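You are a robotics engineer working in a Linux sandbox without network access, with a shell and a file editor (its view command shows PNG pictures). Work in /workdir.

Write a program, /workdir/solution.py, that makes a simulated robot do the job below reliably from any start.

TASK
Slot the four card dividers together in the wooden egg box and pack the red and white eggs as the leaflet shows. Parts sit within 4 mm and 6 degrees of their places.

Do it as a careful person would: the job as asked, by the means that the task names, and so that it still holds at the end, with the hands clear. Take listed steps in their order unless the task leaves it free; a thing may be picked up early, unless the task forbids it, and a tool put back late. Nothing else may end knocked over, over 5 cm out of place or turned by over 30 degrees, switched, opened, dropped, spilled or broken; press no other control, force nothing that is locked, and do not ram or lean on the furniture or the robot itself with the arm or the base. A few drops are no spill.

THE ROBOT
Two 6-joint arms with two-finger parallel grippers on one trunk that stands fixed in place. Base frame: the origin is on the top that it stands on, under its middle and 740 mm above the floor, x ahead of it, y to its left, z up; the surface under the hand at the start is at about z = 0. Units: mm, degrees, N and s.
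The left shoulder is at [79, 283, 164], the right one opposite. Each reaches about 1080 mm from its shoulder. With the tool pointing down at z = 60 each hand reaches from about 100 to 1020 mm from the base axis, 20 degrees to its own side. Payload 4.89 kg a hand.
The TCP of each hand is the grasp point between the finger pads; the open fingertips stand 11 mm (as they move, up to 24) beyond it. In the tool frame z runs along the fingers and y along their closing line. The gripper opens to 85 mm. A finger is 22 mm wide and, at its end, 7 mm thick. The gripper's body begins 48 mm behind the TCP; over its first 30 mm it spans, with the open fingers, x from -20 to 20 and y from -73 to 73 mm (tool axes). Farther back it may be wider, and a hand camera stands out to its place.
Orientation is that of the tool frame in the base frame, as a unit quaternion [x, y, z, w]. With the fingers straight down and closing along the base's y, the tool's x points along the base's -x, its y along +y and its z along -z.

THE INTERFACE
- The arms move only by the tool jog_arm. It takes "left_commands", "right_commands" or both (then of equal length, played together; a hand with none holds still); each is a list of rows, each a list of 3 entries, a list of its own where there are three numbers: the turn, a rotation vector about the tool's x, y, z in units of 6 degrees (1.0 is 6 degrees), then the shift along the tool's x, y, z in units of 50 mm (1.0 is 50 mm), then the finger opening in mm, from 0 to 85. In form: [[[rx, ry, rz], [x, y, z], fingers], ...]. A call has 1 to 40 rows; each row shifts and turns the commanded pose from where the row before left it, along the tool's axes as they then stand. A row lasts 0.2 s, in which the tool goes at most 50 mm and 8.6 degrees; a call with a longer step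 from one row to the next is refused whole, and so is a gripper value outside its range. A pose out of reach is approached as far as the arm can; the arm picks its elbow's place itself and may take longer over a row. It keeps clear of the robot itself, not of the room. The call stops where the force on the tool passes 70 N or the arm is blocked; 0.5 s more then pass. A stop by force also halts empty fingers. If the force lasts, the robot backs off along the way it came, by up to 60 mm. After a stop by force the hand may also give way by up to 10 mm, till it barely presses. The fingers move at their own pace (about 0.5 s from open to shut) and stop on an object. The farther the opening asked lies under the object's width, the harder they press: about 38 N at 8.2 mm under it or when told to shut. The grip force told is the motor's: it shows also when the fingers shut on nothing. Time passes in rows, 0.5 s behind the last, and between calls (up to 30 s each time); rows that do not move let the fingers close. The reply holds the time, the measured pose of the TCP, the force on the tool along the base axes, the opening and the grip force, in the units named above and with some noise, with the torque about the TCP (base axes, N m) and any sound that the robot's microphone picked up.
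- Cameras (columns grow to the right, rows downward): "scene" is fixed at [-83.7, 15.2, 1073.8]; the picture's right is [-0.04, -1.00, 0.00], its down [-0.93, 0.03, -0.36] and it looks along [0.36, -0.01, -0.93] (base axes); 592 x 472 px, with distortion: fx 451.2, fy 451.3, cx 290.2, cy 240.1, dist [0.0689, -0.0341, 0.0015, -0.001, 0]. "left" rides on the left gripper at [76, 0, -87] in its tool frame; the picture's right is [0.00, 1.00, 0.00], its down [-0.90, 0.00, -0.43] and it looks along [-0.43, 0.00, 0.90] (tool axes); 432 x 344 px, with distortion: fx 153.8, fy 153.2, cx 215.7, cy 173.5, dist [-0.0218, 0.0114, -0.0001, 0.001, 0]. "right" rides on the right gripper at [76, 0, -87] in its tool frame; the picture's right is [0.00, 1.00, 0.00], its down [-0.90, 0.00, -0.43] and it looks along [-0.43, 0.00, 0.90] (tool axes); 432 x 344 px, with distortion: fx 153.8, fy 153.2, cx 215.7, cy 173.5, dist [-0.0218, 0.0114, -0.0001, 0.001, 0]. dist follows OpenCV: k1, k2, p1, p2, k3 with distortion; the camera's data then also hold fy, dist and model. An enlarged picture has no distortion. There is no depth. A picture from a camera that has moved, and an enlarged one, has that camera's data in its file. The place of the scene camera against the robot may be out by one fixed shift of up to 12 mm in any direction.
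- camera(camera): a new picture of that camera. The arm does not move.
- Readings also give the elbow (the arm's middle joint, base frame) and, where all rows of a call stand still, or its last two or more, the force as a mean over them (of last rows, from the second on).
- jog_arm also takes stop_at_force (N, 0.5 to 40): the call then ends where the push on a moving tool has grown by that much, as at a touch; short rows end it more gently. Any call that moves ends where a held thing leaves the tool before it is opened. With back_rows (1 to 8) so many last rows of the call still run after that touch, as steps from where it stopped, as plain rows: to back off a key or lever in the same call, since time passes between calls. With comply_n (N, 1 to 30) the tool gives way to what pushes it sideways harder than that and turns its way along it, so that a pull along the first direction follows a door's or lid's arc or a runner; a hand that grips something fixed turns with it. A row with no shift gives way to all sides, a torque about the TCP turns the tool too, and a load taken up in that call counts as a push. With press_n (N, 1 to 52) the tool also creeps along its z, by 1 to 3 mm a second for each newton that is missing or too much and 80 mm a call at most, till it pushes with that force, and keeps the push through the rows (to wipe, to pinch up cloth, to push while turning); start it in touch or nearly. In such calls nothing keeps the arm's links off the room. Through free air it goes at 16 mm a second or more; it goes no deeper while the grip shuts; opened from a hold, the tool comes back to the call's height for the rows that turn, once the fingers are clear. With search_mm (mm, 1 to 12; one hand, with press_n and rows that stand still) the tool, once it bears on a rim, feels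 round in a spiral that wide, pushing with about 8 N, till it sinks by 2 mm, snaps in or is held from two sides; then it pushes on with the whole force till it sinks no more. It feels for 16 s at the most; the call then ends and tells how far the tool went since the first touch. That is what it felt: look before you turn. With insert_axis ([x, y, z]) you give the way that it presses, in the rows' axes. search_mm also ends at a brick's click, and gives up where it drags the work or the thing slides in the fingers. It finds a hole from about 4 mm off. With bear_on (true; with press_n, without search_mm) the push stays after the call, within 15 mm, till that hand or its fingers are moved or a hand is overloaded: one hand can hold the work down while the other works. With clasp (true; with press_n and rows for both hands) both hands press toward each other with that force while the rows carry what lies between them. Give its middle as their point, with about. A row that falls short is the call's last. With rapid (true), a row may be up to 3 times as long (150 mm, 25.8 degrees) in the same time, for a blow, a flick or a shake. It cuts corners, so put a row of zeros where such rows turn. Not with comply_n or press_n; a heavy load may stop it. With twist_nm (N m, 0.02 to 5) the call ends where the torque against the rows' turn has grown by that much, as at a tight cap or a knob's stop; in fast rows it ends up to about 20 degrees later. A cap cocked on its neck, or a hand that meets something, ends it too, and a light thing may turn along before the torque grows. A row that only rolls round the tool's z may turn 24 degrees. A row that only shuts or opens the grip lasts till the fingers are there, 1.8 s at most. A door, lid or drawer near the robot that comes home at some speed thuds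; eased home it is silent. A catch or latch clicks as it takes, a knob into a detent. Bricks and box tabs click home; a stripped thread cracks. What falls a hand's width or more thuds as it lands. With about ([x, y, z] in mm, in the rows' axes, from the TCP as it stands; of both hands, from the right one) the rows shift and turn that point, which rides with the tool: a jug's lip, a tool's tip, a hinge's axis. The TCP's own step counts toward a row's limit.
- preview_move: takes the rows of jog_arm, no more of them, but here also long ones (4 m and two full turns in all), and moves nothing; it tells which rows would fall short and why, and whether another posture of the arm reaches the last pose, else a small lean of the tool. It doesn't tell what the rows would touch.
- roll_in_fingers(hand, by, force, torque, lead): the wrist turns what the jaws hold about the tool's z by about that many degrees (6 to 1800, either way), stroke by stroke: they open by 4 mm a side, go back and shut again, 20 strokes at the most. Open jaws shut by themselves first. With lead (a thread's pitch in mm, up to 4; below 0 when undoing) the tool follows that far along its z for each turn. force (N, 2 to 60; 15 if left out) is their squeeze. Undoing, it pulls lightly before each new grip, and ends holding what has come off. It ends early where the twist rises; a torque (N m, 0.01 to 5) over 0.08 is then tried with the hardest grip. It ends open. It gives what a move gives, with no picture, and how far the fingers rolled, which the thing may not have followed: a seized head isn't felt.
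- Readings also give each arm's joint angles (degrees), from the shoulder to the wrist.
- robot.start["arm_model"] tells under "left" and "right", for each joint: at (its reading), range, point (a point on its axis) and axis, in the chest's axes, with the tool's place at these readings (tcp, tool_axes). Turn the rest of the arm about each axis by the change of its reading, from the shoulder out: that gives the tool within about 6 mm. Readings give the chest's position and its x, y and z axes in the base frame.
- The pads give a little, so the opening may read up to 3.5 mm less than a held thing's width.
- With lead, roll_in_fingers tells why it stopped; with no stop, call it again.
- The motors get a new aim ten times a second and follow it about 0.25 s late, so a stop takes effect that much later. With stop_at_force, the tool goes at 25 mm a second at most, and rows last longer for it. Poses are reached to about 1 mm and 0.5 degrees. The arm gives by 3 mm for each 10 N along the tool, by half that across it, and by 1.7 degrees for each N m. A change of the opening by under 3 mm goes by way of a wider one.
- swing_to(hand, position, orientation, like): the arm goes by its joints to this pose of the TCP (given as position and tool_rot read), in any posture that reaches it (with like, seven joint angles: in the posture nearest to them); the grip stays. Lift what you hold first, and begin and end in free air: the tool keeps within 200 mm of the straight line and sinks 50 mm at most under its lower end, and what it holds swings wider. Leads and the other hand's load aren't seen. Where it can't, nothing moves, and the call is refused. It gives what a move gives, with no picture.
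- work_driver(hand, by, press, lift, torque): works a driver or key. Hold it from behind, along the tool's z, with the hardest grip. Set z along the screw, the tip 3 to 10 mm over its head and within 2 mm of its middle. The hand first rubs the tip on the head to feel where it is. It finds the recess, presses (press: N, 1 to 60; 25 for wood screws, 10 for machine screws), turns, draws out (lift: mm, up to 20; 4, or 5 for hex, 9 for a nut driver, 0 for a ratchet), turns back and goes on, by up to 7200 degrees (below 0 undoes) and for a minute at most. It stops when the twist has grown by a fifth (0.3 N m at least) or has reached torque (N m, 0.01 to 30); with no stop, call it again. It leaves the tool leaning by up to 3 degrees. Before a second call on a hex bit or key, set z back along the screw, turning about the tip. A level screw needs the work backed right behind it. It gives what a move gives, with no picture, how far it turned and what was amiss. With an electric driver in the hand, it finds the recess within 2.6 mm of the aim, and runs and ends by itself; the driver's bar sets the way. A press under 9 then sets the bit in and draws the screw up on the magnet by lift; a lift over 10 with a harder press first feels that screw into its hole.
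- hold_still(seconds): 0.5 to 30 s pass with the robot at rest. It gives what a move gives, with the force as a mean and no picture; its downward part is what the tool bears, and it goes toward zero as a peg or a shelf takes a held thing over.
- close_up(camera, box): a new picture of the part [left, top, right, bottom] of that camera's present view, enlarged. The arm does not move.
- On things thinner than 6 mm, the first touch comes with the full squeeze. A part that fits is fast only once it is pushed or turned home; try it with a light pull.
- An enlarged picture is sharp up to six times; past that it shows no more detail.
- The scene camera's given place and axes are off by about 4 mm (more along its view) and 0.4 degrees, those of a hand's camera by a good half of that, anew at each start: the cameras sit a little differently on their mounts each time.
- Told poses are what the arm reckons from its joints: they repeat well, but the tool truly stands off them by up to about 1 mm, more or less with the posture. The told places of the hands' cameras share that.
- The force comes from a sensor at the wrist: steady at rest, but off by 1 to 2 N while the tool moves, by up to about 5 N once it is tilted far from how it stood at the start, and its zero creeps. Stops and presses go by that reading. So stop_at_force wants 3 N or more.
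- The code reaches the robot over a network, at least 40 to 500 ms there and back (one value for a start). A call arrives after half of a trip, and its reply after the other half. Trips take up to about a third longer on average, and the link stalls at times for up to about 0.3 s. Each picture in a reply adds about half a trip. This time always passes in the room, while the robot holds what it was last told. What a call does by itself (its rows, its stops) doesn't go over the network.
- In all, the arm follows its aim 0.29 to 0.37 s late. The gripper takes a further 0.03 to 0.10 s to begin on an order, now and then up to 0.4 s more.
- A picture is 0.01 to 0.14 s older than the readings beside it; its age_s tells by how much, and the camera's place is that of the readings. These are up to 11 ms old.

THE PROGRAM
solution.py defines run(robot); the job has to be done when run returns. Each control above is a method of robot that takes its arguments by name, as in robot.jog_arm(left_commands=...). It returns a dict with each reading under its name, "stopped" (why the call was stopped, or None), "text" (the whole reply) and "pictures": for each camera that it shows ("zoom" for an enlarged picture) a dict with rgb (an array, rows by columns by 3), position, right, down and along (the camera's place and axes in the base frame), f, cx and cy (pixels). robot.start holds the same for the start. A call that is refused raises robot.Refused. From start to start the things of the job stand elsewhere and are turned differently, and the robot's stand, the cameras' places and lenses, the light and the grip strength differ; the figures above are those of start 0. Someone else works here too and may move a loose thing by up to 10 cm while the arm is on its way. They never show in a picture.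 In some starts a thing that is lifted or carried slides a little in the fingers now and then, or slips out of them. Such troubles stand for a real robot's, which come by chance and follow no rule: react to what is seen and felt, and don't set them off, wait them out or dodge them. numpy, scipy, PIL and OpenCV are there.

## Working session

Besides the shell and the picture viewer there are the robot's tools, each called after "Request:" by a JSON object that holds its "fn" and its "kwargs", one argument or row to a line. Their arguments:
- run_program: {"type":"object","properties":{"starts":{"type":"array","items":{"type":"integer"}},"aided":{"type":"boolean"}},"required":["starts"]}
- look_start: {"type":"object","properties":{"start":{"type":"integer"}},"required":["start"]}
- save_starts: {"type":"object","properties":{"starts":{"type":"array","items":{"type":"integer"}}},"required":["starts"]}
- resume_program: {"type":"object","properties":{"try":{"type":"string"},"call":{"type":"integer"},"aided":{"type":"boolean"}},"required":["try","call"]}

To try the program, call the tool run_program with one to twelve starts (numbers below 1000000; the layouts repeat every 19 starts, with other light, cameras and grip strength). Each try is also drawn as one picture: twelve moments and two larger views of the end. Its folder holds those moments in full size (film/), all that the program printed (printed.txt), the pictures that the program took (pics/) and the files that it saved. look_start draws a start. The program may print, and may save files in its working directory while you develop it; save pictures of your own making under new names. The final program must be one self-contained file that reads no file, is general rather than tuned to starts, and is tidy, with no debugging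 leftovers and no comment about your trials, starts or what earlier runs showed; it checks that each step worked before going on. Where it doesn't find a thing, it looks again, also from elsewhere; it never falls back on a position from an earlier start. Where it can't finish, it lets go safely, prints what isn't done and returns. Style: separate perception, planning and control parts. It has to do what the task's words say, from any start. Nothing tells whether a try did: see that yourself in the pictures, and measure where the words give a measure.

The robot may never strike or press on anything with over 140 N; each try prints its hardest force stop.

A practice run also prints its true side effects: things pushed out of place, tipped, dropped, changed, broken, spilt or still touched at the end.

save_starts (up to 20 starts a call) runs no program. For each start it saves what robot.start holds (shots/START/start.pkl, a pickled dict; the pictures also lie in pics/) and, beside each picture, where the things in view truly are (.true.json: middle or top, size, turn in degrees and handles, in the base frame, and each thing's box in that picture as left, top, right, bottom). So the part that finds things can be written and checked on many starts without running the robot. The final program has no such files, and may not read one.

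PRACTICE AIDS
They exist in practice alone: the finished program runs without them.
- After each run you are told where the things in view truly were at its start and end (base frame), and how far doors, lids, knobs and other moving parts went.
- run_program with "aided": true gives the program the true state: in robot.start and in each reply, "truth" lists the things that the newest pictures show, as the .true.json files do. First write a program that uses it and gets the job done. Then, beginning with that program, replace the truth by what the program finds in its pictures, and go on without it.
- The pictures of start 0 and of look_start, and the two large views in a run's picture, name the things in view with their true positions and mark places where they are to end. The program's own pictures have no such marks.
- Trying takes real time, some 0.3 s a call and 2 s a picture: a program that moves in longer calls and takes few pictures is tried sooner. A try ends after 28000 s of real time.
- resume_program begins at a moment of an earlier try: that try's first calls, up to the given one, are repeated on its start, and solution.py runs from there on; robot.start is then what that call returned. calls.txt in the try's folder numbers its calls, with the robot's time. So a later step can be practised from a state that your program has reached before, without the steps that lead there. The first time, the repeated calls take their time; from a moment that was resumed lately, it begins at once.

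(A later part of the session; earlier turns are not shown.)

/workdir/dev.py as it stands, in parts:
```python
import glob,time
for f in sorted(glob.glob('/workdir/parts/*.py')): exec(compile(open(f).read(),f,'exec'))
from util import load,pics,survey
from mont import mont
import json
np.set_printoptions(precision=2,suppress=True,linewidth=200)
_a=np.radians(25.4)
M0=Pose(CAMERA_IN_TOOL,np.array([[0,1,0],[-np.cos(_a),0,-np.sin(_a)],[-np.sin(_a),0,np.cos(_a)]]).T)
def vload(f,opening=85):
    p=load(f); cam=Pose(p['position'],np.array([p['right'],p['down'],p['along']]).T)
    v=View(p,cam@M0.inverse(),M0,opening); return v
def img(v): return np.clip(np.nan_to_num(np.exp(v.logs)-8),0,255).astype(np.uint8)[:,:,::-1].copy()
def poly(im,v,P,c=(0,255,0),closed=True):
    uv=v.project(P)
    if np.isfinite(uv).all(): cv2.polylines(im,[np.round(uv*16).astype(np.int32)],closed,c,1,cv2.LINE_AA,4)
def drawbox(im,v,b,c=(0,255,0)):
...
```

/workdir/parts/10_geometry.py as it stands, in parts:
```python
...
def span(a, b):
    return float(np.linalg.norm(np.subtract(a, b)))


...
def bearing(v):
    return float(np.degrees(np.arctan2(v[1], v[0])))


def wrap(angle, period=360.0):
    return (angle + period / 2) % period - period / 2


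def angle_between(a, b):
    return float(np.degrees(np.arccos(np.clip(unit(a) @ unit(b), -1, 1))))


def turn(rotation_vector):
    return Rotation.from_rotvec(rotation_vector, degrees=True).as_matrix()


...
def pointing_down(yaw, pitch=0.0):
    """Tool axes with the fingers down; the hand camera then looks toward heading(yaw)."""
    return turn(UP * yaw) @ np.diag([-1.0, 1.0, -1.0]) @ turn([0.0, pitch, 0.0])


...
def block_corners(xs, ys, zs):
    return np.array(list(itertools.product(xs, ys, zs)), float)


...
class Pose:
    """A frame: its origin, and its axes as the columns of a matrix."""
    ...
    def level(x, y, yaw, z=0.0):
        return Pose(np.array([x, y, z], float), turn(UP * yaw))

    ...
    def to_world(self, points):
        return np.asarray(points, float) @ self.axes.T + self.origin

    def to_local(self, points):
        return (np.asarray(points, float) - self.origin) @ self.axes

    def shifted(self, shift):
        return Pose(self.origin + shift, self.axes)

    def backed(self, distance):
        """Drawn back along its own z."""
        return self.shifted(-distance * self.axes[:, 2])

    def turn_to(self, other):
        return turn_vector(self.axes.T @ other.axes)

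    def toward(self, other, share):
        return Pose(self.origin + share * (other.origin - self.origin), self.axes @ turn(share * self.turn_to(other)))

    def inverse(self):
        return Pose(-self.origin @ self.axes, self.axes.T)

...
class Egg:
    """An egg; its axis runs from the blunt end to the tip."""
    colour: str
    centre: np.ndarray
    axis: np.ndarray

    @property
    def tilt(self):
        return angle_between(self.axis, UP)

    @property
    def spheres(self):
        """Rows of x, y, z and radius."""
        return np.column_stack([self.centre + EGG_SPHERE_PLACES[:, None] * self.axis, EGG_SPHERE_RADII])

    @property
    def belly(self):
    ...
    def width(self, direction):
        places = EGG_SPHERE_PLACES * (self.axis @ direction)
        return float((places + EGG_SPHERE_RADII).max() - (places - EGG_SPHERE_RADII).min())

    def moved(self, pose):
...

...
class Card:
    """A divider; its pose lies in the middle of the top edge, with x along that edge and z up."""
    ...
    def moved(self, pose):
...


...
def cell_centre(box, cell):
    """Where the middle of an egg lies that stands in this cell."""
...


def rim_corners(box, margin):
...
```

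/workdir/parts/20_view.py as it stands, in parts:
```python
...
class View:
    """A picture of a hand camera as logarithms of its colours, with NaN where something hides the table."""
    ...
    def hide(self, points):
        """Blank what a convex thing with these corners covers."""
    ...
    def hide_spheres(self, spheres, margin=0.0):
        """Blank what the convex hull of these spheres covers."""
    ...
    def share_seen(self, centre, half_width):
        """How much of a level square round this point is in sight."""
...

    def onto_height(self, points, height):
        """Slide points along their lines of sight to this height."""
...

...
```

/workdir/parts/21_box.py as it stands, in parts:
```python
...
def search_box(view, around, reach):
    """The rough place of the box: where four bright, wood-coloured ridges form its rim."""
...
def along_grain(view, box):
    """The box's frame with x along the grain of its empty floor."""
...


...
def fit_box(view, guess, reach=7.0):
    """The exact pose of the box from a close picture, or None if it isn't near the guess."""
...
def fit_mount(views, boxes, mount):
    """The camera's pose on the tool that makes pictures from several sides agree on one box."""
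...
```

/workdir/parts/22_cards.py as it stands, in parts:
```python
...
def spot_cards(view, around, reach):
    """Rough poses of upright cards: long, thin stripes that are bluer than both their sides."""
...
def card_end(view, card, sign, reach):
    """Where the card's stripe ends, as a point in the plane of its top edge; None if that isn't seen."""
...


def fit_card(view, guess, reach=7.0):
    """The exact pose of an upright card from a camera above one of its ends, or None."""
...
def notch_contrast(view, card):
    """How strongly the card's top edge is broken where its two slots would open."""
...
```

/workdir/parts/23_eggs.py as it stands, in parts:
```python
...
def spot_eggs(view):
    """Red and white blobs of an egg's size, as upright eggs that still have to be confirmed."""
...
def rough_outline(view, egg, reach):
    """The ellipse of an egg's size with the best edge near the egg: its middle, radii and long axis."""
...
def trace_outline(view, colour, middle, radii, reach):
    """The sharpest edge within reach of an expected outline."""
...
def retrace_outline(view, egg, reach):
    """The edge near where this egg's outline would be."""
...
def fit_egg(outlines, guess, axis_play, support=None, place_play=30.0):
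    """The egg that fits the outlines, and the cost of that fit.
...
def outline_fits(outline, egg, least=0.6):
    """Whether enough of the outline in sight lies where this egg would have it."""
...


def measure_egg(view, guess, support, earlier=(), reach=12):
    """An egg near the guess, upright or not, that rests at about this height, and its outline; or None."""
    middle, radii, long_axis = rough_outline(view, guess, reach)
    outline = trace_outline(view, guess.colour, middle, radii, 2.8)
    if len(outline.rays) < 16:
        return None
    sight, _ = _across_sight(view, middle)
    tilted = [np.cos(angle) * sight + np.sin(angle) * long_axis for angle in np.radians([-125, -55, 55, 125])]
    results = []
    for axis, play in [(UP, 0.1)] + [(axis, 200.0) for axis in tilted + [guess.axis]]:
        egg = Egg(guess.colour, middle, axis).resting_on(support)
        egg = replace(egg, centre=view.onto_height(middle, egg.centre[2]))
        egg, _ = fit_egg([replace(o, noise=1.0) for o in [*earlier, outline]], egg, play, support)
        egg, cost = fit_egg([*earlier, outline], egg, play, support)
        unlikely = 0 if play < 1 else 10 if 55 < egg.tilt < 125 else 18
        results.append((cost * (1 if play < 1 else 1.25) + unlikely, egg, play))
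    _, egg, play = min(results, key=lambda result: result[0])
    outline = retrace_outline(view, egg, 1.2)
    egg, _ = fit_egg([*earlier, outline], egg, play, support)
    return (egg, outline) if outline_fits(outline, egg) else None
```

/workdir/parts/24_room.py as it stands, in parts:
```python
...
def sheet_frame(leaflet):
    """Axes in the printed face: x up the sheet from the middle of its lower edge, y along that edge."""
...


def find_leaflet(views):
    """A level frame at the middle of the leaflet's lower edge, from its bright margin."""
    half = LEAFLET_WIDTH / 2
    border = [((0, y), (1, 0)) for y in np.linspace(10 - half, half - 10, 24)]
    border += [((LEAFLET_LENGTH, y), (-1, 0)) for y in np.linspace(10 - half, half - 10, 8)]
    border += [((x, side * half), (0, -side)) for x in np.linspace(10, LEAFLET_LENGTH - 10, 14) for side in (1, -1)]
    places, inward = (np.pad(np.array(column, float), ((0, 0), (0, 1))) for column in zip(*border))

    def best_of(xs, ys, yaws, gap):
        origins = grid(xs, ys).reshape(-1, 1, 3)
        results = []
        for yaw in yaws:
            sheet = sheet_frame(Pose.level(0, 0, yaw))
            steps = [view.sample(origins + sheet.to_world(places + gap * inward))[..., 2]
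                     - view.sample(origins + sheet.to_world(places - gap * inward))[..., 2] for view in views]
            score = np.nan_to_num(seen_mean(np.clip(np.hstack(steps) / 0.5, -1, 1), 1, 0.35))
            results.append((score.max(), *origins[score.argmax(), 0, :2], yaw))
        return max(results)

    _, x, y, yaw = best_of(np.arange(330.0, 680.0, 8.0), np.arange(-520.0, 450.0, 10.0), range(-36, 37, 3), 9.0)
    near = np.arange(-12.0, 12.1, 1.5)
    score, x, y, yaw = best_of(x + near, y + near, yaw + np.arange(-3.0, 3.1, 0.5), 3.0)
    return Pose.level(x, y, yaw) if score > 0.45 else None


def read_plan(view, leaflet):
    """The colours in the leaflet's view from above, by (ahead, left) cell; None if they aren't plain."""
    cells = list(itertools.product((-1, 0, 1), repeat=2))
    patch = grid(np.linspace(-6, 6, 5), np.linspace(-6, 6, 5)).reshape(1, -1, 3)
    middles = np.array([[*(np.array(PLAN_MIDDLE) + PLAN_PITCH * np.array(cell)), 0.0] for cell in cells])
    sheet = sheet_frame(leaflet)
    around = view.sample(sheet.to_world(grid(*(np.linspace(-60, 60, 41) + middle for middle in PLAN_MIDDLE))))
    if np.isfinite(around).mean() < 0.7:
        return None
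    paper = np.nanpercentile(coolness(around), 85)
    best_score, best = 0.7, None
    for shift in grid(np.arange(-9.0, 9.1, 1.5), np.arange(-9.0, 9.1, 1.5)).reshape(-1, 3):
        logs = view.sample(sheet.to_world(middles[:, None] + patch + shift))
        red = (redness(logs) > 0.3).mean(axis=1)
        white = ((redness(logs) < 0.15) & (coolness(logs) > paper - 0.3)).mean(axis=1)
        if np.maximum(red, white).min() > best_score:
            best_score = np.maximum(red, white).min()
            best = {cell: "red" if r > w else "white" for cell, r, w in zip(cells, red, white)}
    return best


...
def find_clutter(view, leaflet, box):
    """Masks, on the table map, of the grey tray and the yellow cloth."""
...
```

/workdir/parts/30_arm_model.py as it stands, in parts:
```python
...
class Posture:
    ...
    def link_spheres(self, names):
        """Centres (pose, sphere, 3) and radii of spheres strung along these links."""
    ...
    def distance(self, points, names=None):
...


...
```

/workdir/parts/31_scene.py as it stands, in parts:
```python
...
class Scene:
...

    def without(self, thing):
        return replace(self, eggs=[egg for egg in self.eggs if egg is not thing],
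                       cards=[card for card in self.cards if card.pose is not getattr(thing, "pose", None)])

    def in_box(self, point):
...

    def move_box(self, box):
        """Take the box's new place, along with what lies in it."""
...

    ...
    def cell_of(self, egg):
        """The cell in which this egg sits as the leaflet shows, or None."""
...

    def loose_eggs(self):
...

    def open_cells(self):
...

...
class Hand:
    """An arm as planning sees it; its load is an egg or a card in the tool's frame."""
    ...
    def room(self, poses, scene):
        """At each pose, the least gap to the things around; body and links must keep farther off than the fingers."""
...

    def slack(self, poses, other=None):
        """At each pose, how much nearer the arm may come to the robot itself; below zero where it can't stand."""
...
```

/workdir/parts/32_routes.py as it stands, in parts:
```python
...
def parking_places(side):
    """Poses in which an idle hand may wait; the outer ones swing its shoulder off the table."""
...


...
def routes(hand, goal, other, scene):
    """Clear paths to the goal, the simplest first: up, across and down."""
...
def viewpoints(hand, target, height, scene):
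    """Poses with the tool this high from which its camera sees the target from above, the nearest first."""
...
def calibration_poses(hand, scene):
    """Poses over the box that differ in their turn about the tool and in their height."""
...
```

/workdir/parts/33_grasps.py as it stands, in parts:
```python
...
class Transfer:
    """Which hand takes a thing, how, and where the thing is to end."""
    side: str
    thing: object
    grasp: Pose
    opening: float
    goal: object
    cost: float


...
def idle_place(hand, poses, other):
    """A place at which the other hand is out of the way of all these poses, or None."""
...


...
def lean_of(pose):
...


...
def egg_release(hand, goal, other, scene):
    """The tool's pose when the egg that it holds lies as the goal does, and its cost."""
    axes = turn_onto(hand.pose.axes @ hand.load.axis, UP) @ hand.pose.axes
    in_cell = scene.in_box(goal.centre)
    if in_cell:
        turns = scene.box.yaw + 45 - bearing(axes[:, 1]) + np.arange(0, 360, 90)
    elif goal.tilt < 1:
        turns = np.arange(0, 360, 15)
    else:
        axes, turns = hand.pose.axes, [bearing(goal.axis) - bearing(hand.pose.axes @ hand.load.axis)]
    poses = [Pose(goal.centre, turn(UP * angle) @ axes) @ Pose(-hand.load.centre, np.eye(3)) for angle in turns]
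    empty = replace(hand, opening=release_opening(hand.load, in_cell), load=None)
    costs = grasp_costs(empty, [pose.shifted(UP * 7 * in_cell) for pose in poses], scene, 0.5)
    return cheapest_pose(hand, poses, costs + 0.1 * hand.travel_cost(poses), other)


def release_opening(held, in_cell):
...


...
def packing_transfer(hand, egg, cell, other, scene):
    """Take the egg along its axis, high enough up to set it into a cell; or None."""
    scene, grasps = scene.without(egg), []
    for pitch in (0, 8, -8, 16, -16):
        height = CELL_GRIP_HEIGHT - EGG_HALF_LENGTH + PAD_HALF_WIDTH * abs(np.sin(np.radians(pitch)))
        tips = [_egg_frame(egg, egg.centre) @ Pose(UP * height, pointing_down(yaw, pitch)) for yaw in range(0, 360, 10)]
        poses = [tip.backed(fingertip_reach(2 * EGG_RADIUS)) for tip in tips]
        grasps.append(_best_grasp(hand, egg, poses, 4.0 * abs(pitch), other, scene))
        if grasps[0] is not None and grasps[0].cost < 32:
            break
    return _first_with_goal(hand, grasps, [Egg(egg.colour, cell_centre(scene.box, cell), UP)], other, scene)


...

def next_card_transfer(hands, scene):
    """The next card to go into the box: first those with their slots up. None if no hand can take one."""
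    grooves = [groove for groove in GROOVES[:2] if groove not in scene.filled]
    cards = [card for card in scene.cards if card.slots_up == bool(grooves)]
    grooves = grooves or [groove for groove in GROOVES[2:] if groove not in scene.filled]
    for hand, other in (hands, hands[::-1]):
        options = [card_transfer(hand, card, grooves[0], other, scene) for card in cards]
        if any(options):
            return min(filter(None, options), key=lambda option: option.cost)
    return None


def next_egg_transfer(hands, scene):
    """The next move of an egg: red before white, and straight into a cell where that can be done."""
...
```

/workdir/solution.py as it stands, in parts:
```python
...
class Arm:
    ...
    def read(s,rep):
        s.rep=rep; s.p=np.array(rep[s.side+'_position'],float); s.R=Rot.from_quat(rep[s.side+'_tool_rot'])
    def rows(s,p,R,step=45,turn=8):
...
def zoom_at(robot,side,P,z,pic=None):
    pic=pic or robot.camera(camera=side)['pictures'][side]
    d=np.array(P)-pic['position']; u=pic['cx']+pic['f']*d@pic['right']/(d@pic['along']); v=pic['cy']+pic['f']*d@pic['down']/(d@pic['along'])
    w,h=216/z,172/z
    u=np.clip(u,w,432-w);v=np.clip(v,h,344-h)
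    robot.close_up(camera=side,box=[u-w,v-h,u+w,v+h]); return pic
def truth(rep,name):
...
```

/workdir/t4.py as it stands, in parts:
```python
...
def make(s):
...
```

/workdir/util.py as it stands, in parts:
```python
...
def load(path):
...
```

```bash
cd /workdir && cat > parts/40_control.py <<'E'
# =============================================================================
# Control
# =============================================================================

ROW_TURN, ROW_SHIFT, MOST_ROWS = 6.0, 50.0, 40
EGG_SQUEEZE = 8.0           # the opening asked lies this far under an egg's width


class Setback(Exception):
    """A step didn't go as expected; the job looks again and goes on from what it finds."""


def camera_pose(picture):
    axes = np.column_stack([picture["right"], picture["down"], picture["along"]])
    return Pose(np.array(picture["position"], float), Rotation.from_matrix(axes).as_matrix())


def eased(length):
    """Places, one a row, that cover a length given in full rows, starting and ending gently."""
    for count in itertools.count(1):
        speeds = np.minimum(np.minimum(np.arange(1, count + 1), np.arange(count, 0, -1)) / 4, 1)
        if speeds.sum() >= length:
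            return np.cumsum(speeds) * length / speeds.sum()


class Arm:
    """One arm with its gripper and camera."""

    def __init__(self, robot, side):
        self.robot, self.side = robot, side
        self._read(robot.start)
        self.aim, self.fingers, self.load = self.pose, 85.0, None
        self.lens = robot.start["pictures"][side]
        self.told_mount = self.mount = self.pose.inverse() @ camera_pose(self.lens)

    @property
    def hand(self):
        return Hand(self.side, self.pose, max(self.opening, self.fingers), self.load)

    def _read(self, reply):
        axes = Rotation.from_quat(reply[f"{self.side}_tool_rot"]).as_matrix()
        self.pose = Pose(np.array(reply[f"{self.side}_position"], float), axes)
        self.opening = float(reply[f"{self.side}_opening"])

    def _play(self, poses, **options):
        """Run one row for each pose, and tell whether the call was stopped."""
        rows = [[(a.turn_to(b) / ROW_TURN).tolist(), (a.to_local(b.origin) / ROW_SHIFT).tolist(), self.fingers]
                for a, b in zip([self.aim] + poses, poses)]
        try:
            reply = self.robot.jog_arm(**{f"{self.side}_commands": rows}, **options)
        except self.robot.Refused as refusal:
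            raise Setback(f"a move was refused: {refusal}") from refusal
        self._read(reply)
        self.aim = self.pose if reply["stopped"] else poses[-1]
        if self.load is not None and self.opening < self.fingers + 1.2:
            self.load = None
            raise Setback(f"the {self.side} hand has lost what it held")
        return bool(reply["stopped"])

    def can_follow(self, path):
        """Ask the robot whether it reaches every pose of a path."""
        poses = path[::-1][::len(path) // MOST_ROWS + 1][::-1]
        rows = [[(a.turn_to(b) / ROW_TURN).tolist(), (a.to_local(b.origin) / ROW_SHIFT).tolist(), self.fingers]
                for a, b in zip([self.aim] + poses, poses)]
        try:
            return "fall short" not in self.robot.preview_move(**{f"{self.side}_commands": rows})["text"]
        except self.robot.Refused:
            return False

    def follow(self, path, pace=1.0):
        """Move through free air."""
        path = [self.aim] + path
        step = 46.0 if self.load is None else 34.0
        lengths = [max(span(a.origin, b.origin) / step, np.linalg.norm(a.turn_to(b)) / 8.2) / pace
                   for a, b in zip(path, path[1:])]
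        marks = np.append(0, np.cumsum(lengths) + 1e-9)
        calls = int(marks[-1] / (MOST_ROWS - 5)) + 1
        for call in range(calls):
            places = np.interp(marks[-1] * call / calls + eased(marks[-1] / calls), marks, np.arange(len(path)))
            poses = [path[int(place)].toward(path[min(int(place) + 1, len(path) - 1)], place % 1) for place in places]
            if self._play(poses + poses[-1:]) or span(self.pose.origin, self.aim.origin) > 8:
                self.aim = self.pose
                raise Setback(f"the {self.side} arm was held up on its way")
        self.aim = self.aim.toward(self.pose, 0.3)

    def settle(self, goal):
        """Go to a pose close by, and take out what the arm misses it by."""
        for _ in range(3):
            if span(self.pose.origin, goal.origin) < 0.45 and np.linalg.norm(self.pose.turn_to(goal)) < 0.25:
                break
            self.follow([self.aim @ self.pose.inverse() @ goal], 0.5)

    def feel(self, shift, force, gentle):
        """Move straight, the last stretch slowly, and tell whether something resisted with this force."""
        length = np.linalg.norm(shift)
        brisk = max(length - gentle, 0.0)
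        places = np.append(np.linspace(0, brisk, int(brisk / 4.5) + 2)[1:],
                           np.linspace(brisk, length, int((length - brisk) / 1.2) + 2)[1:])
        poses = [self.aim.shifted(shift * place / length) for place in places]
        return any(self._play(poses[k:k + MOST_ROWS], stop_at_force=force) for k in range(0, len(poses), MOST_ROWS))

    def withdraw(self, shift):
        self.follow([self.aim.shifted(shift)], 0.4)

    def set_fingers(self, opening):
        self.load, self.fingers = None, float(np.clip(opening, 0, 85))
        self._play([self.aim])

    def grip(self, thing, width, squeeze):
        """Close on a thing, and tell whether the fingers stopped at its width."""
        self.set_fingers(width - squeeze)
        self._play([self.aim])
        if self.fingers + 1.2 < self.opening < width + 5:
            self.load = thing.moved(self.pose.inverse())
        return self.load is not None

    def look(self, points=None):
        """A picture of the hand's camera, enlarged to these points if there are any."""
        if points is None:
            picture = self.robot.camera(camera=self.side)["pictures"][self.side]
        else:
            local = (self.pose @ self.mount).to_local(points).reshape(-1, 3)
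            size = np.array(np.shape(self.lens["rgb"])[1::-1], float)
            pixels = local[:, :2] / np.maximum(local[:, 2:], 10) * self.lens["f"] + [self.lens["cx"], self.lens["cy"]]
            low, high = np.clip([pixels.min(axis=0), pixels.max(axis=0)], 0, size)
            half = size / 2 * np.clip(((high - low) / size).max(), 1 / 6, 1)
            middle = np.clip((low + high) / 2, half, size - half)
            box = np.round([middle - half, middle + half]).ravel().tolist()
            picture = self.robot.close_up(camera=self.side, box=box)["pictures"]["zoom"]
        return View(picture, camera_pose(picture) @ self.told_mount.inverse(), self.mount, self.opening)


class Arms:
    """Both arms, kept out of each other's way."""

    def __init__(self, robot, scene):
        self.scene = scene
        self.left, self.right = Arm(robot, "left"), Arm(robot, "right")

    def __iter__(self):
        return iter((self.left, self.right))

    def __getitem__(self, side):
        return self.left if side == "left" else self.right

    def other(self, arm):
        return self.right if arm is self.left else self.left

    def _go(self, arm, goal):
        """Move one arm while the other stands still, and tell whether there was a way."""
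        if span(arm.pose.origin, goal.origin) < 2 and np.linalg.norm(arm.pose.turn_to(goal)) < 1:
            return True
        for path in itertools.islice(routes(arm.hand, goal, self.other(arm).hand, self.scene), 5):
            if arm.can_follow(path):
                arm.follow(path)
                return True
        return False

    def park(self, arm):
        return any(self._go(arm, place) for place in parking_places(arm.side))

    def travel(self, arm, goal, then=()):
        """Take a hand to the goal; the other arm makes room for that and for the poses that follow."""
        other = self.other(arm)
        if other.pose.origin[2] < UNSEEN_HEIGHT:
            self.park(other)
        for _ in range(2):
            for place in [other.pose] + parking_places(other.side):
                clear = arm.hand.slack([goal, *then], replace(other.hand, pose=place)).min() > -4
                if clear and self._go(other, place) and self._go(arm, goal):
                    return
            self.park(arm)
        raise Setback(f"the {arm.side} hand has no clear way")

    def look(self, arm, points=None):
        """A picture in which the arms are blanked."""
        view = arm.look(points)
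        for each in self:
            posture = each.hand.posture
            for name in posture.rods:
                centres, radii = posture.link_spheres([name])
                ahead = view.camera.to_local(centres[0])[:, 2] > radii
                view.hide_spheres(np.column_stack([centres[0], radii])[ahead])
        view.hide(self.other(arm).pose.to_world(block_corners([-55, 100], [-70, 70], [25, -170])))
        return view


E
cat > parts/50_job.py <<'E'
# =============================================================================
# The job: looking
# =============================================================================

LOOKOUTS = [("right", (310.0, -170.0)), ("left", (310.0, 200.0)), ("left", (170.0, -220.0)), ("right", (450.0, -380.0)),
            ("right", (420.0, 0.0)), ("left", (170.0, 0.0)), ("right", (280.0, -560.0)), ("left", (450.0, 340.0))]


class Surveyor:
    """Takes the cameras to where they are needed and keeps the scene up to date."""

    def __init__(self, arms, scene):
        self.arms, self.scene = arms, scene

    def go_above(self, arm, target, height):
        poses = viewpoints(arm.hand, np.asarray(target), height, self.scene)
        pose = next((pose for pose in poses if idle_place(arm.hand, [pose], self.arms.other(arm).hand)), None)
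        if pose is None:
            raise Setback(f"the {arm.side} camera can't get above {np.round(target[:2])}")
        self.arms.travel(arm, pose)

    def lookouts(self):
        """Take the hands to one place after another, high over the table."""
        for side, (x, y) in LOOKOUTS:
            arm = self.arms[side]
            ahead = Pose(np.array([x + 30, y, SURVEY_HEIGHT]), pointing_down(0))
            try:
                if arm.hand.slack([ahead])[0] > 5:
                    self.arms.travel(arm, ahead)
                else:
                    self.go_above(arm, (x, y), SURVEY_HEIGHT)
            except Setback:
                continue
            yield arm, self.arms.look(arm)

    def find_leaflet_and_box(self):
        scene, views, box = self.scene, [], None
        for arm, view in self.lookouts():
            views.append(view)
            box = search_box(view, view.tool.origin, 330) or box
            if len(views) < 2:
                continue
            scene.leaflet = find_leaflet(views) or scene.leaflet
            if scene.leaflet is not None and scene.plan is None:
                corners = block_corners(*([middle - 75, middle + 75] for middle in PLAN_MIDDLE), [0])
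                for reader in (self.arms.other(arm), arm):
                    scene.plan = scene.plan or read_plan(
                        self.arms.look(reader, sheet_frame(scene.leaflet).to_world(corners)), scene.leaflet)
            if box is not None and scene.plan is not None:
                scene.box = along_grain(self.arms.look(arm, rim_corners(box, 15)), box)
                if abs(wrap(scene.box.yaw)) > 45:
                    scene.plan = {(-left, ahead): colour for (ahead, left), colour in scene.plan.items()}
                return
        raise Setback("the leaflet or the box wasn't found")

    def calibrate(self, arm):
        """Measure on the box how the camera really sits on the hand."""
        views, boxes = [], []
        for pose in calibration_poses(arm.hand, self.scene):
            self.arms.travel(arm, pose)
            view = self.arms.look(arm, rim_corners(self.scene.box, 15))
            box = fit_box(view, self.scene.box, 10.0)
            if box is not None:
                views.append(view)
                boxes.append(box)
        if len(views) >= 4:
            mount, box, misfit = fit_mount(views, boxes, arm.mount)
            if misfit < 0.7:
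                arm.mount, self.scene.box = mount, box
                return
        self.scene.box = None
        raise Setback("the box didn't stay put while it was measured")

    def _box_view(self, arm, points):
        view = self.arms.look(arm, points)
        for egg in self.scene.eggs:
            view.hide_spheres(egg.spheres, 2.0)
        if arm.load is not None:
            view.hide_spheres(arm.load.moved(view.tool).spheres, 2.0 * isinstance(arm.load, Egg))
        return view

    def measure_box(self, arm):
        """Fit the box from where the hand is; search for it from higher up if it isn't where it was."""
        scene = self.scene
        guess = scene.box
        for height in (None, 300.0, 400.0):
            if height:
                self.go_above(arm, scene.box.origin, height)
                guess = search_box(self.arms.look(arm), scene.box.origin, height / 2)
                if guess is None:
                    continue
                scene.move_box(guess)
                self.go_above(arm, guess.origin, 190.0)
            view = self._box_view(arm, rim_corners(guess, 15))
            box = fit_box(view, guess)
            if box is not None:
                scene.move_box(box)
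                return view
        raise Setback("the box wasn't found")

    def measure_egg(self, arm, guess):
        """The egg near the guess as it lies now, or None."""
        view = self.arms.look(arm, guess.centre + block_corners(*[[-36, 36]] * 3))
        for egg in self.scene.eggs:
            if span(view.onto_height(egg.centre, guess.centre[2]), guess.centre) > 28:
                view.hide_spheres(egg.spheres)
        support = self.scene.support(guess.centre)
        egg = measure_egg(view, guess, support)
        return measure_egg(view, replace(guess, outlines=()), support) if egg is None and guess.outlines else egg

    def update_egg(self, arm, known):
        egg = self.measure_egg(arm, known)
        self.scene.eggs = [e for e in self.scene.eggs if e is not known and (not egg or span(e.centre, egg.centre) > 30)]
        self.scene.eggs += [egg] if egg else []
        return egg

    def update_eggs(self, arm, view):
        """Keep the eggs that show where they were, and measure all else that looks like one."""
        scene = self.scene
        view.hide(leaflet_corners(scene.leaflet))
        spots = spot_eggs(view)

        def matches(spot, egg, tolerance):
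            return spot.colour == egg.colour and span(view.onto_height(egg.centre, spot.centre[2]), spot.centre) < tolerance

        for egg in list(scene.eggs):
            if view.share_seen(egg.centre, 25) > 0.8 and not any(matches(spot, egg, 7) for spot in spots):
                self.update_egg(arm, egg)
        for spot in spots:
            if not any(matches(spot, egg, 25) for egg in scene.eggs):
                self.update_egg(arm, spot)

    def update_cards(self, arm, view):
        scene = self.scene
        view.hide(leaflet_corners(scene.leaflet))
        guesses = [pose for pose in spot_cards(view, view.tool.origin, 270) if not scene.in_box(pose.origin)]
        guesses = side_by_side([pose for pose in guesses if scene.tray.distance(pose.origin) > 15])
        if not guesses:
            return
        self.go_above(arm, np.mean([pose.origin for pose in guesses], axis=0), 170.0)
        scene.cards = []
        for guess in guesses:
            view = self.arms.look(arm, guess.to_world(block_corners([-100, 100], [-15, 15], [0])))
            pose = fit_card(view, guess)
            if pose is not None:
                scene.cards.append(Card(pose, notch_contrast(view, pose) > 0.1))
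        scene.rack = [card.pose for card in scene.cards]

    def survey(self):
        """Look over the table, from more places while something is missing."""
        scene = self.scene
        scene.cards = []
        for count, (arm, view) in enumerate(self.lookouts()):
            box = search_box(view, scene.box.origin, 150)
            if box is not None and span(box.origin, scene.box.origin) > 6:
                scene.move_box(box)
            if count == 0:
                scene.tray, scene.cloth = map(Patch, find_clutter(view, scene.leaflet, scene.box))
            self.update_eggs(arm, view)
            if count and len(scene.cards) + len(scene.filled) < len(GROOVES):
                self.update_cards(arm, view)
            if not scene.missing():
                return


# =============================================================================
# The job: handling
# =============================================================================

MOST_STEPS, MOST_SETBACKS = 120, 20


class Job:
    def __init__(self, robot):
        self.scene = Scene()
        self.arms = Arms(robot, self.scene)
        self.surveyor = Surveyor(self.arms, self.scene)
        self.transfer = None        # the one under way
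        self.surveyed = False

    def work(self):
        """Take step after step, and tell whether the job got done."""
        setbacks = 0
        for arm in self.arms:
            arm.follow([arm.pose.shifted(UP * max(SURVEY_HEIGHT - arm.pose.origin[2], 1.0))])
        for _ in range(MOST_STEPS):
            try:
                if self.step():
                    return True
            except Setback as setback:
                print(f"Looking again: {setback}.")
                setbacks, self.surveyed = setbacks + 1, False
                if setbacks == MOST_SETBACKS:
                    break
        return False

    def step(self):
        scene = self.scene
        loaded = next((arm for arm in self.arms if arm.load is not None), None)
        uncalibrated = next((arm for arm in self.arms if arm.mount is arm.told_mount), None)
        if scene.box is None:
            self.surveyor.find_leaflet_and_box()
        elif uncalibrated:
            self.surveyor.calibrate(uncalibrated)
        elif loaded:
            (self.slot_card if isinstance(loaded.load, Card) else self.set_egg_down)(loaded)
        elif not self.surveyed:
            self.surveyor.survey()
            self.surveyed = True
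        elif len(scene.filled) < len(GROOVES):
            self.take_card()
        elif scene.open_cells():
            self.take_egg()
        else:
            return self.inspect()
        return False

    def _hover(self, transfer):
        arm = self.arms[transfer.side]
        arm.fingers = transfer.opening
        self.arms.travel(arm, transfer.grasp.backed(HOVER), [transfer.grasp, transfer.grasp.shifted(UP * 95)])
        return arm

    def _pick(self, arm, transfer, width, squeeze):
        hover = transfer.grasp.backed(HOVER - 10)
        arm.settle(hover)
        blocked = arm.feel(transfer.grasp.origin - hover.origin, 6.0, 0.0)
        if blocked or not arm.grip(transfer.thing, width, squeeze):
            arm.set_fingers(transfer.opening)
            arm.withdraw(hover.origin - arm.pose.origin)
            raise Setback("the fingers met something" if blocked else "the fingers closed on nothing")
        self.transfer = transfer
        self.scene.remove(transfer.thing)
        arm.withdraw(UP * 15)

    def take_card(self):
        scene = self.scene
        transfer = next_card_transfer((self.arms.left.hand, self.arms.right.hand), scene)
        if transfer is None:
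            raise Setback("no card is there that can be taken")
        arm, known = self._hover(transfer), transfer.thing
        view = self.arms.look(arm, known.pose.to_world(block_corners([-97, 97], [-15, 15], [0])))
        pose = fit_card(view, known.pose)
        if pose is None:
            raise Setback("a card isn't where it was")
        notch_contrast(view, pose)
        card = replace(known, pose=pose)
        scene.cards[scene.cards.index(known)] = card
        grasp = pose @ known.pose.inverse() @ transfer.grasp
        self._pick(arm, replace(transfer, thing=card, grasp=grasp), CARD_THICKNESS, CARD_THICKNESS)

    def _above_release(self, arm, plan_release, height):
        """Bring the load over its place in the box, measured anew, and give the pose to let go at."""
        for _ in range(3):
            release, _ = plan_release(arm.hand, self.transfer.goal, self.arms.other(arm).hand, self.scene)
            if release is None:
                break
            self.arms.travel(arm, release.shifted(UP * height), [release])
            box, pose = self.scene.box, arm.pose
            self.surveyor.measure_box(arm)
            if arm.pose is pose:
                return self.scene.box @ box.inverse() @ release
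        raise Setback("the place in the box can't be reached")

    def slot_card(self, arm):
        scene, groove = self.scene, self.transfer.goal
        seat = self._above_release(arm, card_release, 50.0) @ arm.load.pose
        for nudge in (0.0, 1.5, -1.5):
            end = (arm.pose @ Pose(np.array([CARD_HALF_LENGTH, 0, 0]), np.eye(3))).origin
            view = self.arms.look(arm, arm.load.moved(arm.pose).pose.to_world(block_corners([-97, 97], [-15, 15], [0])))
            arm.load = held_card(view, arm.load) or arm.load
            release = seat @ Pose.level(nudge, 0, 0) @ arm.load.pose.inverse()
            arm.settle(release.shifted(UP * (CARD_HEIGHT + 6)))
            arm.feel(-UP * 12, 5.0, 12.0) or arm.feel(-UP * (CARD_HEIGHT - 3), 9.0, 9.0)
            short = arm.pose.origin[2] - release.origin[2]
            print("short", short)
            if short < 8:
                break
            arm.withdraw(UP * (50 - short))
        else:
            raise Setback("the card doesn't enter its grooves")
        arm.set_fingers(16.0)
        arm.withdraw(UP * 60)
        scene.filled.append(groove)

    def take_egg(self):
        scene = self.scene
        transfer = next_egg_transfer((self.arms.right.hand, self.arms.left.hand), scene)
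        if transfer is None:
            raise Setback("no egg is there that can be taken")
        arm = self._hover(transfer)
        egg = self.surveyor.update_egg(arm, transfer.thing)
        if egg is None:
            raise Setback("an egg isn't where it was")
        transfer = adapted_transfer(transfer, egg, arm.hand, scene)
        if transfer is not None:
            self._pick(arm, transfer, egg.width(transfer.grasp.axes[:, 1]), EGG_SQUEEZE)

    def set_egg_down(self, arm):
        scene, goal = self.scene, self.transfer.goal
        in_cell = goal in CELLS
        if in_cell:
            release = self._above_release(arm, egg_release, 65.0)
        else:
            release, _ = egg_release(arm.hand, goal, self.arms.other(arm).hand, scene)
            if release is None:
                raise Setback("the spot for the egg can't be reached")
            self.arms.travel(arm, release.shifted(UP * 80), [release])
        centre = release.to_world(arm.load.centre)
        view = self.arms.look(arm, arm.pose.to_world(arm.load.centre + block_corners(*[[-30, 30]] * 3)))
        arm.load = held_egg(view, arm.load) or arm.load
        release = release.shifted(centre - release.to_world(arm.load.centre))
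        arm.settle(release.shifted(UP * 36))
        arm.feel(-UP * 41, 3.5, 12.0)
        short = arm.pose.origin[2] - release.origin[2]
        print("short", short)
        if short > 7:
            arm.withdraw(UP * (70 - short))
            raise Setback("the egg met something on its way down")
        egg = arm.load.moved(arm.pose)
        arm.set_fingers(release_opening(arm.load, in_cell))
        arm.withdraw(-HOVER * arm.pose.axes[:, 2])
        if self.surveyor.update_egg(arm, egg) is None:
            raise Setback("the egg didn't stay where it was put")

    def inspect(self):
        """Look at every cell once more, and tell whether all is in its place."""
        arm = self.arms[self.transfer.side]
        self.surveyor.go_above(arm, self.scene.box.origin, 220.0)
        self.surveyor.measure_box(arm)
        for egg in list(self.scene.eggs):
            self.surveyor.update_egg(arm, egg)
        return not self.scene.open_cells()

    def clear_away(self):
        """Put back what a hand still holds, and take both hands off the table."""
        for arm in self.arms:
            try:
                if arm.load is not None:
                    self.arms.travel(arm, self.transfer.grasp.shifted(UP * 40))
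                    arm.feel(-UP * 48, 4.0, 20.0)
                    arm.set_fingers(self.transfer.opening)
                    arm.withdraw(-HOVER * arm.pose.axes[:, 2])
                self.arms.park(arm)
            except Setback as setback:
                print(f"The {arm.side} hand stays where it is: {setback}.")


def run(robot):
    job = Job(robot)
    done = job.work()
    job.clear_away()
    print("The dividers are slotted and the eggs packed." if done else f"Not done: {job.scene.left_to_do()}.")
E
python3 - <<'E'
def sub(p,*pairs):
    s=open(p).read()
    for a,b in pairs:
        assert s.count(a)==1,(p,a,s.count(a)); s=s.replace(a,b)
    open(p,'w').write(s)
open('ed.py','w').write('''import glob
def sub(n,*pairs):
    p=glob.glob(f'/workdir/parts/{n}*.py')[0] if isinstance(n,int) else n
    s=open(p).read()
    for a,b in pairs:
        assert s.count(a)==1,(p,a,s.count(a)); s=s.replace(a,b)
    open(p,'w').write(s)
def put(n,start,end,new):
    """replace from the line starting with `start` up to (not incl.) `end` (None: to the end of file)"""
    p=glob.glob(f'/workdir/parts/{n}*.py')[0]
    s=open(p).read(); assert s.count(start)==1,(start,s.count(start)); i=s.index(start); j=len(s) if end is None else s.index(end,i+1)
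    open(p,'w').write(s[:i]+new+s[j:])
def add(n,new):
    p=glob.glob(f'/workdir/parts/{n}*.py')[0]; open(p,'a').write(new)
''')
from ed import *
sub(10,('''    axis: np.ndarray

    @property
    def tilt''','''    axis: np.ndarray
    outlines: tuple = ()        # as the cameras have seen it lie

    @property
    def tilt'''))
sub(23,('def measure_egg(view, guess, support, earlier=(), reach=12):','def measure_egg(view, guess, support, reach=12):'),
 ('''height, and its outline; or None."""
''','''height; or None."""
    earlier = guess.outlines[-2:]
'''),
 ('''    return (egg, outline) if outline_fits(outline, egg) else None
''','''    return replace(egg, outlines=(*earlier, outline)) if outline_fits(outline, egg) else None


def held_egg(view, load):
    """How an egg sits in the fingers now, in the tool's frame; None if the picture doesn't tell."""
    guess = load.moved(view.tool)
    middle, radii, _ = rough_outline(view, guess, 10)
    outline = trace_outline(view, guess.colour, middle, radii, 2.8)
    if len(outline.rays) < 16:
        return None
    egg, _ = fit_egg([replace(outline, noise=1.0)], guess, 3.0, place_play=5.0)
    outline = retrace_outline(view, egg, 1.2)
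    egg, _ = fit_egg([outline], replace(egg, axis=guess.axis), 3.0, place_play=5.0)
    return egg.moved(view.tool.inverse()) if outline_fits(outline, egg) else None
'''))
add(22,'''def side_by_side(cards):
    """The largest group of cards that stand parallel in a row, as in the rack."""
    def beside(a, b):
        return abs(wrap(a.yaw - b.yaw, 180)) < 7 and (np.abs(a.to_local(b.origin)[:2]) < (25, 140)).all()

    return max(([b for b in cards if beside(a, b)] for a in cards), key=len, default=[])


def held_card(view, load):
    """How a card sits in the fingers now, from its end under the camera; None if that isn't seen."""
    pose = view.tool @ load.pose
    sign = np.sign(pose.to_local(view.camera.origin)[0])
    end = card_end(view, pose, sign, 14.0)
    if end is None:
        return None
    return replace(load, pose=load.pose @ Pose.level(pose.to_local(end)[0] - sign * CARD_HALF_LENGTH, 0, 0))


''')
sub(24,('''def find_leaflet(views):''','''def leaflet_corners(leaflet):
    sides = [-LEAFLET_WIDTH / 2 - 4, LEAFLET_WIDTH / 2 + 4]
    return np.concatenate([sheet_frame(leaflet).to_world(block_corners([0, LEAFLET_LENGTH], sides, [0])),
                           leaflet.to_world(block_corners([LEAFLET_DEPTH], sides, [0]))])


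def find_leaflet(views):'''),
('''    cells = list(itertools.product((-1, 0, 1), repeat=2))
''',''),('0.0] for cell in cells])','0.0] for cell in CELLS])'),('zip(cells, red','zip(CELLS, red'))
sub(31,('''    def without(self, thing):
        return replace(self, eggs=[egg for egg in self.eggs if egg is not thing],
                       cards=[card for card in self.cards if card.pose is not getattr(thing, "pose", None)])
''','''    def remove(self, thing):
        self.eggs = [egg for egg in self.eggs if egg is not thing]
        self.cards = [card for card in self.cards if card is not thing]

    def without(self, thing):
        scene = replace(self)
        scene.remove(thing)
        return scene

    def missing(self):
        """Whether a card or an egg that the job needs hasn't been found."""
        colours = [egg.colour for egg in self.eggs]
        return (len(self.cards) + len(self.filled) < len(GROOVES)
                or any(colours.count(colour) < list(self.plan.values()).count(colour) for colour in ("red", "white")))

    def left_to_do(self):
        cells = CELLS if self.box is None or self.plan is None else self.open_cells()
        return f"{len(GROOVES) - len(self.filled)} dividers and {len(cells)} eggs are not in their places"
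'''))
sub(33,('''    """The tool's pose when the egg that it holds lies as the goal does, and its cost."""
''','''    """The tool's pose when the egg that it holds is at its goal, and its cost."""
'''),('''    in_cell = scene.in_box(goal.centre)
    if in_cell:''','''    in_cell = goal in CELLS
    centre = cell_centre(scene.box, goal) if in_cell else goal.centre
    if in_cell:'''),('poses = [Pose(goal.centre, turn','poses = [Pose(centre, turn'),
('[Egg(egg.colour, cell_centre(scene.box, cell), UP)]','[cell]'),
('''    goal: object
''','''    goal: object        # a groove, a cell, or an egg as it is to lie on the table
'''),
('''def next_card_transfer(''','''def adapted_transfer(transfer, egg, hand, scene):
    """The transfer fitted to the egg as it was measured last; None if it has to be planned anew."""
    known = transfer.thing
    if span(egg.centre, known.centre) > 8 or angle_between(egg.axis, known.axis) > 6 or scene.cell_of(egg):
        return None
    spin = wrap(bearing(egg.axis) - bearing(known.axis)) if egg.tilt > 30 else 0.0
    grasp = Pose(egg.centre, turn(UP * spin)) @ transfer.grasp.shifted(-known.centre)
    fits = replace(hand, opening=transfer.opening).room([grasp], scene.without(egg))[0] > 0.3
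    return replace(transfer, thing=egg, grasp=grasp) if fits else None


def next_card_transfer('''))
E
cat > debug.py <<'E'


# ---- development only ----
import pickle as _pk, time as _tm, traceback as _tb, dataclasses as _dc
np.set_printoptions(precision=1,suppress=True,linewidth=200)
_LOG=[];_REC=[];_T=[0.0];_N=[0];_TRUTH=[None]
_print=print
def print(*a): _LOG.append(f'{_N[0]:4d} {_T[0]:6.1f} '+' '.join(_fmt(x) for x in a))
def _fmt(x):
    if isinstance(x,Pose): return f'<{x.origin} y{x.yaw:.1f}'+(f' l{lean_of(x):.0f}>' if 1<lean_of(x)<179 else '>')
    if isinstance(x,Egg): return f'{x.colour[0].upper()}{x.centre} t{x.tilt:.0f}'+(f' b{bearing(x.axis):.0f}' if x.tilt>1 else '')
    if isinstance(x,Card): return f'card{_fmt(x.pose)}{"U" if x.slots_up else "D"}'
    if isinstance(x,Transfer): return f'{x.side} {_fmt(x.thing)} g{_fmt(x.grasp)} o{x.opening:.0f} -> {_fmt(x.goal)} c{x.cost:.0f}'
    if isinstance(x,(float,np.floating)): return f'{x:.2f}'
    if isinstance(x,(list,tuple)): return '('+', '.join(map(_fmt,x))+')'
    if isinstance(x,View): return f'pic{x._n}'
    if isinstance(x,Arm): return x.side
    return str(x)
_memo={}
def _enc(x):
    if isinstance(x,View): return dict(_t='View',picture=x._pic,n=x._n,tool=_enc(x.tool),camera=_enc(x.camera),opening=x._opening,truth=x._truth,mask=cv2.imencode('.png',np.isnan(x.logs[...,0]).astype(np.uint8))[1])
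    if isinstance(x,Patch): return dict(_t='Patch',mask=cv2.imencode('.png',x.mask.astype(np.uint8))[1])
    if any(x is g for g in GROOVES): return dict(_t='groove',k=GROOVES.index(x))
    if _dc.is_dataclass(x): return dict(_t=type(x).__name__,**{f.name:_enc(getattr(x,f.name)) for f in _dc.fields(x)})
    if isinstance(x,(list,tuple)): return type(x)(map(_enc,x))
    return x
_vi=View.__init__
def _vinit(self,picture,tool,mount,opening):
    _vi(self,picture,tool,mount,opening); self._n=_N[0]; self._opening=opening; self._truth=_TRUTH[0]
    self._pic={**picture,'rgb':cv2.imencode('.png',np.asarray(picture['rgb'],np.uint8))[1]}
View.__init__=_vinit
def _spy(name,show):
    f=globals().get(name)
    if f is None: return
    def g(*a):
        e=_enc(a); t=_tm.process_time(); r=f(*a); t=_tm.process_time()-t
        _REC.append((name,_N[0],e,_enc(r)))
        if show is not None: print(name,*[a[k] for k in show],'=>',r,*([f'[{t:.1f}s]'] if t>1 else []))
        return r
    globals()[name]=g
for _n,_s in dict(search_box=[],fit_box=[],fit_mount=[2],find_leaflet=[],read_plan=None,find_clutter=None,spot_eggs=None,spot_cards=None,fit_card=[1],notch_contrast=[],held_card=[1],held_egg=[1],measure_egg=[1,2],next_card_transfer=[],next_egg_transfer=[],card_rise=[],egg_release=None,card_release=None,spot_lying_cards=[],is_bare=[1]).items(): _spy(_n,_s)
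def _note(cls,name):
    f=getattr(cls,name)
    def g(self,*a,**k):
        print('#',name,*a[:2]); return f(self,*a,**k)
    setattr(cls,name,g)
for _n in [n for n in vars(Job) if n[0]!='_' and n not in('step','work') and callable(vars(Job)[n])]: _note(Job,_n)
for _n in ('survey','calibrate'): _note(Surveyor,_n)
class _Robot:
    def __init__(s,r): s.r=r; s.start=r.start; s.Refused=r.Refused
    def __getattr__(s,name):
        def call(**k):
            rep=getattr(s.r,name)(**k); _N[0]+=1; _T[0]=rep.get('t',_T[0])
            if name in('camera','close_up'): _TRUTH[0]=rep.get('truth')
            if name=='jog_arm':
                side='left' if 'left_commands' in k else 'right'
                extra=[l[:130] for l in rep['text'].split('\n') if not l.startswith(('left_','right_','t:','chest','stops so','hardest')) and 'joints allow' not in l and 'by as much as was asked' not in l]
                print('   jog',side[0],len(k[side+'_commands']),k.get('stop_at_force',''),rep[side+'_position'],'F',rep[side+'_wrist_force'],'M',rep[side+'_torque'],rep[side+'_opening'],rep[side+'_finger_force'],'STOP' if rep['stopped'] else '')
                if extra: print('!!',extra)
            if name=='preview_move' and 'every row' not in rep['text']: print('!! preview',rep['text'][:200])
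            return rep
        return call
_run=run
def run(robot):
    t=_tm.process_time(); w=_tm.time()
    try: _run(_Robot(robot))
    except Exception: print('!! CRASH',_tb.format_exc()[-900:])
    open('log.txt','w').write('\n'.join(_LOG)+'\n'); _pk.dump(_REC,open('rec.pkl','wb'))
    for l in [l for l in _LOG if '!!' in l or 'Looking again' in l][:8]: _print(l[:1000 if 'CRASH' in l else 150])
    _print(_LOG[-1][-120:],f'cpu {_tm.process_time()-t:.0f} wall {_tm.time()-w:.0f}')
E
cat > build.sh <<'E'
#!/bin/sh
# ./build.sh -> final solution.py ; ./build.sh debug [extra.py] -> with the recorder
cd /workdir && cat parts/*.py > solution.py
[ "$1" = debug ] && cat debug.py $2 >> solution.py
python3 -c "import solution" && wc -l solution.py
E
chmod +x build.sh; ./build.sh debug
cat > t5.py <<'E'
from t4 import *
for s in (map(int,sys.argv[1:]) if sys.argv[1:] else (1,4,6,11,12,16,18)):
    sc,l,r=make(s); T=json.load(open(survey(s)+'/truth.json'))
    sc.cards=[Card(Pose.level(*t['centre'][:2],t['yaw'],36),t['tilt']==0) for t in T if t['name']=='card divider']; sc.rack=[c.pose for c in sc.cards]
    sc.eggs=[Egg(t['name'].split()[0],np.array(t['centre']),turn(UP*t['yaw'])@turn([0,t['tilt'],0])@UP) for t in T if 'ed egg' in t['name']]
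    H={k:Hand(k,parking_places(k)[0],85.) for k in('left','right')}
    print('==',s)
    for k in range(25):
        t0=time.time()
        if len(sc.filled)<4: t=next_card_transfer((H['left'],H['right']),sc)
        elif sc.open_cells(): t=next_egg_transfer((H['right'],H['left']),sc)
        else: break
        if t is None: print('STUCK',[(e.colour,e.centre,round(e.tilt)) for e in sc.loose_eggs()]); break
        sc.remove(t.thing)
        if isinstance(t.thing,Card): sc.filled.append(t.goal); d=t.thing.pose.origin
        else: sc.eggs.append(Egg(t.thing.colour,cell_centre(sc.box,t.goal),UP) if t.goal in CELLS else t.goal); d=(t.thing.centre.round(),round(t.thing.tilt),t.goal if t.goal in CELLS else (t.goal.centre.round(),round(t.goal.tilt)))
        if lean_of(t.grasp)>1 or time.time()-t0>2 or isinstance(t.goal,Egg) or (t.side=='left')!=isinstance(t.thing,Card): print(t.side,d,'lean',round(lean_of(t.grasp)),'o',round(t.opening),'c',round(t.cost),f'{time.time()-t0:.1f}s')
E
python3 t5.py
```

```text
2113 solution.py
== 1
left [187. 287.  36.] lean 10 o 20 c 47 0.0s
left [227. 297.  36.] lean 10 o 20 c 36 0.0s
right (array([  44., -258.,   23.]), 65, (array([ 440., -350.,   29.]), 0)) lean 27 o 61 c 240 0.7s
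right (array([ 103., -214.,   29.]), 0, (0, -1)) lean 8 o 61 c 49 0.3s
right (array([ 431., -204.,   21.]), 115, (array([ 455., -245.,   29.]), 0)) lean 51 o 61 c 165 0.5s
== 4
left [233. 338.  36.] lean 20 o 20 c 64 0.0s
left [275. 337.  36.] lean 10 o 20 c 37 0.0s
left (array([ 136., -289.,   29.]), 0, (1, -1)) lean 8 o 61 c 41 1.3s
== 6
left [189. 275.  36.] lean 10 o 20 c 50 0.0s
left [231. 275.  36.] lean 10 o 20 c 34 0.0s
right (array([102., -23.,  29.]), 0, (0, 0)) lean 8 o 61 c 42 0.2s
right (array([  59., -200.,   20.]), 91, (array([ 440., -350.,   29.]), 0)) lean 31 o 61 c 186 0.7s
right (array([ 218., -389.,   21.]), 115, (array([ 440., -350.,   22.]), 115)) lean 20 o 66 c 42 3.7s
right (array([ 440., -350.,   22.]), 115, (array([ 440., -350.,   29.]), 0)) lean 51 o 61 c 166 0.4s
right (array([ 115., -246.,   20.]), 91, (array([ 455., -260.,   29.]), 0)) lean 31 o 61 c 183 0.5s
== 11
left [241. 340.  36.] lean 30 o 20 c 73 0.1s
left (array([126., 162.,  29.]), 0, (0, 0)) lean 16 o 61 c 73 1.1s
right (array([463., -70.,  20.]), 91, (array([ 590., -350.,   29.]), 0)) lean 35 o 51 c 194 0.5s
right (array([ 184., -278.,   29.]), 0, (1, 0)) lean 8 o 61 c 53 0.3s
== 12
left [244. 317.  36.] lean 10 o 20 c 34 0.0s
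right (array([ 246., -326.,   29.]), 0, (0, 0)) lean 8 o 61 c 41 0.3s
right (array([418., -11.,  20.]), 91, (array([ 545., -410.,   29.]), 0)) lean 38 o 61 c 342 0.6s
right (array([ 481., -219.,   21.]), 115, (array([ 545., -410.,   22.]), 115)) lean 0 o 61 c 10 2.3s
right (array([ 545., -410.,   22.]), 115, (array([ 545., -410.,   29.]), 0)) lean 51 o 61 c 155 0.3s
== 16
left [187. 275.  36.] lean 10 o 20 c 48 0.0s
left [229. 275.  36.] lean 10 o 20 c 35 0.0s
right (array([ 226., -387.,   29.]), 0, (1, -1)) lean 16 o 61 c 77 0.2s
right (array([89., 16., 29.]), 0, (0, 1)) lean 16 o 61 c 90 0.4s
left (array([  82., -278.,   29.]), 0, (1, 0)) lean 0 o 61 c 14 0.3s
== 18
right (array([ 219., -425.,   29.]), 0, (0, 0)) lean 16 o 61 c 82 0.4s
left (array([ 145., -301.,   29.]), 0, (1, -1)) lean 16 o 61 c 76 1.3s
right (array([ 147., -211.,   20.]), 91, (array([ 125., -125.,   21.]), 91)) lean 20 o 61 c 13 2.6s
right (array([ 125., -125.,   21.]), 91, (array([ 125., -125.,   29.]), 0)) lean 40 o 61 c 368 0.4s
```

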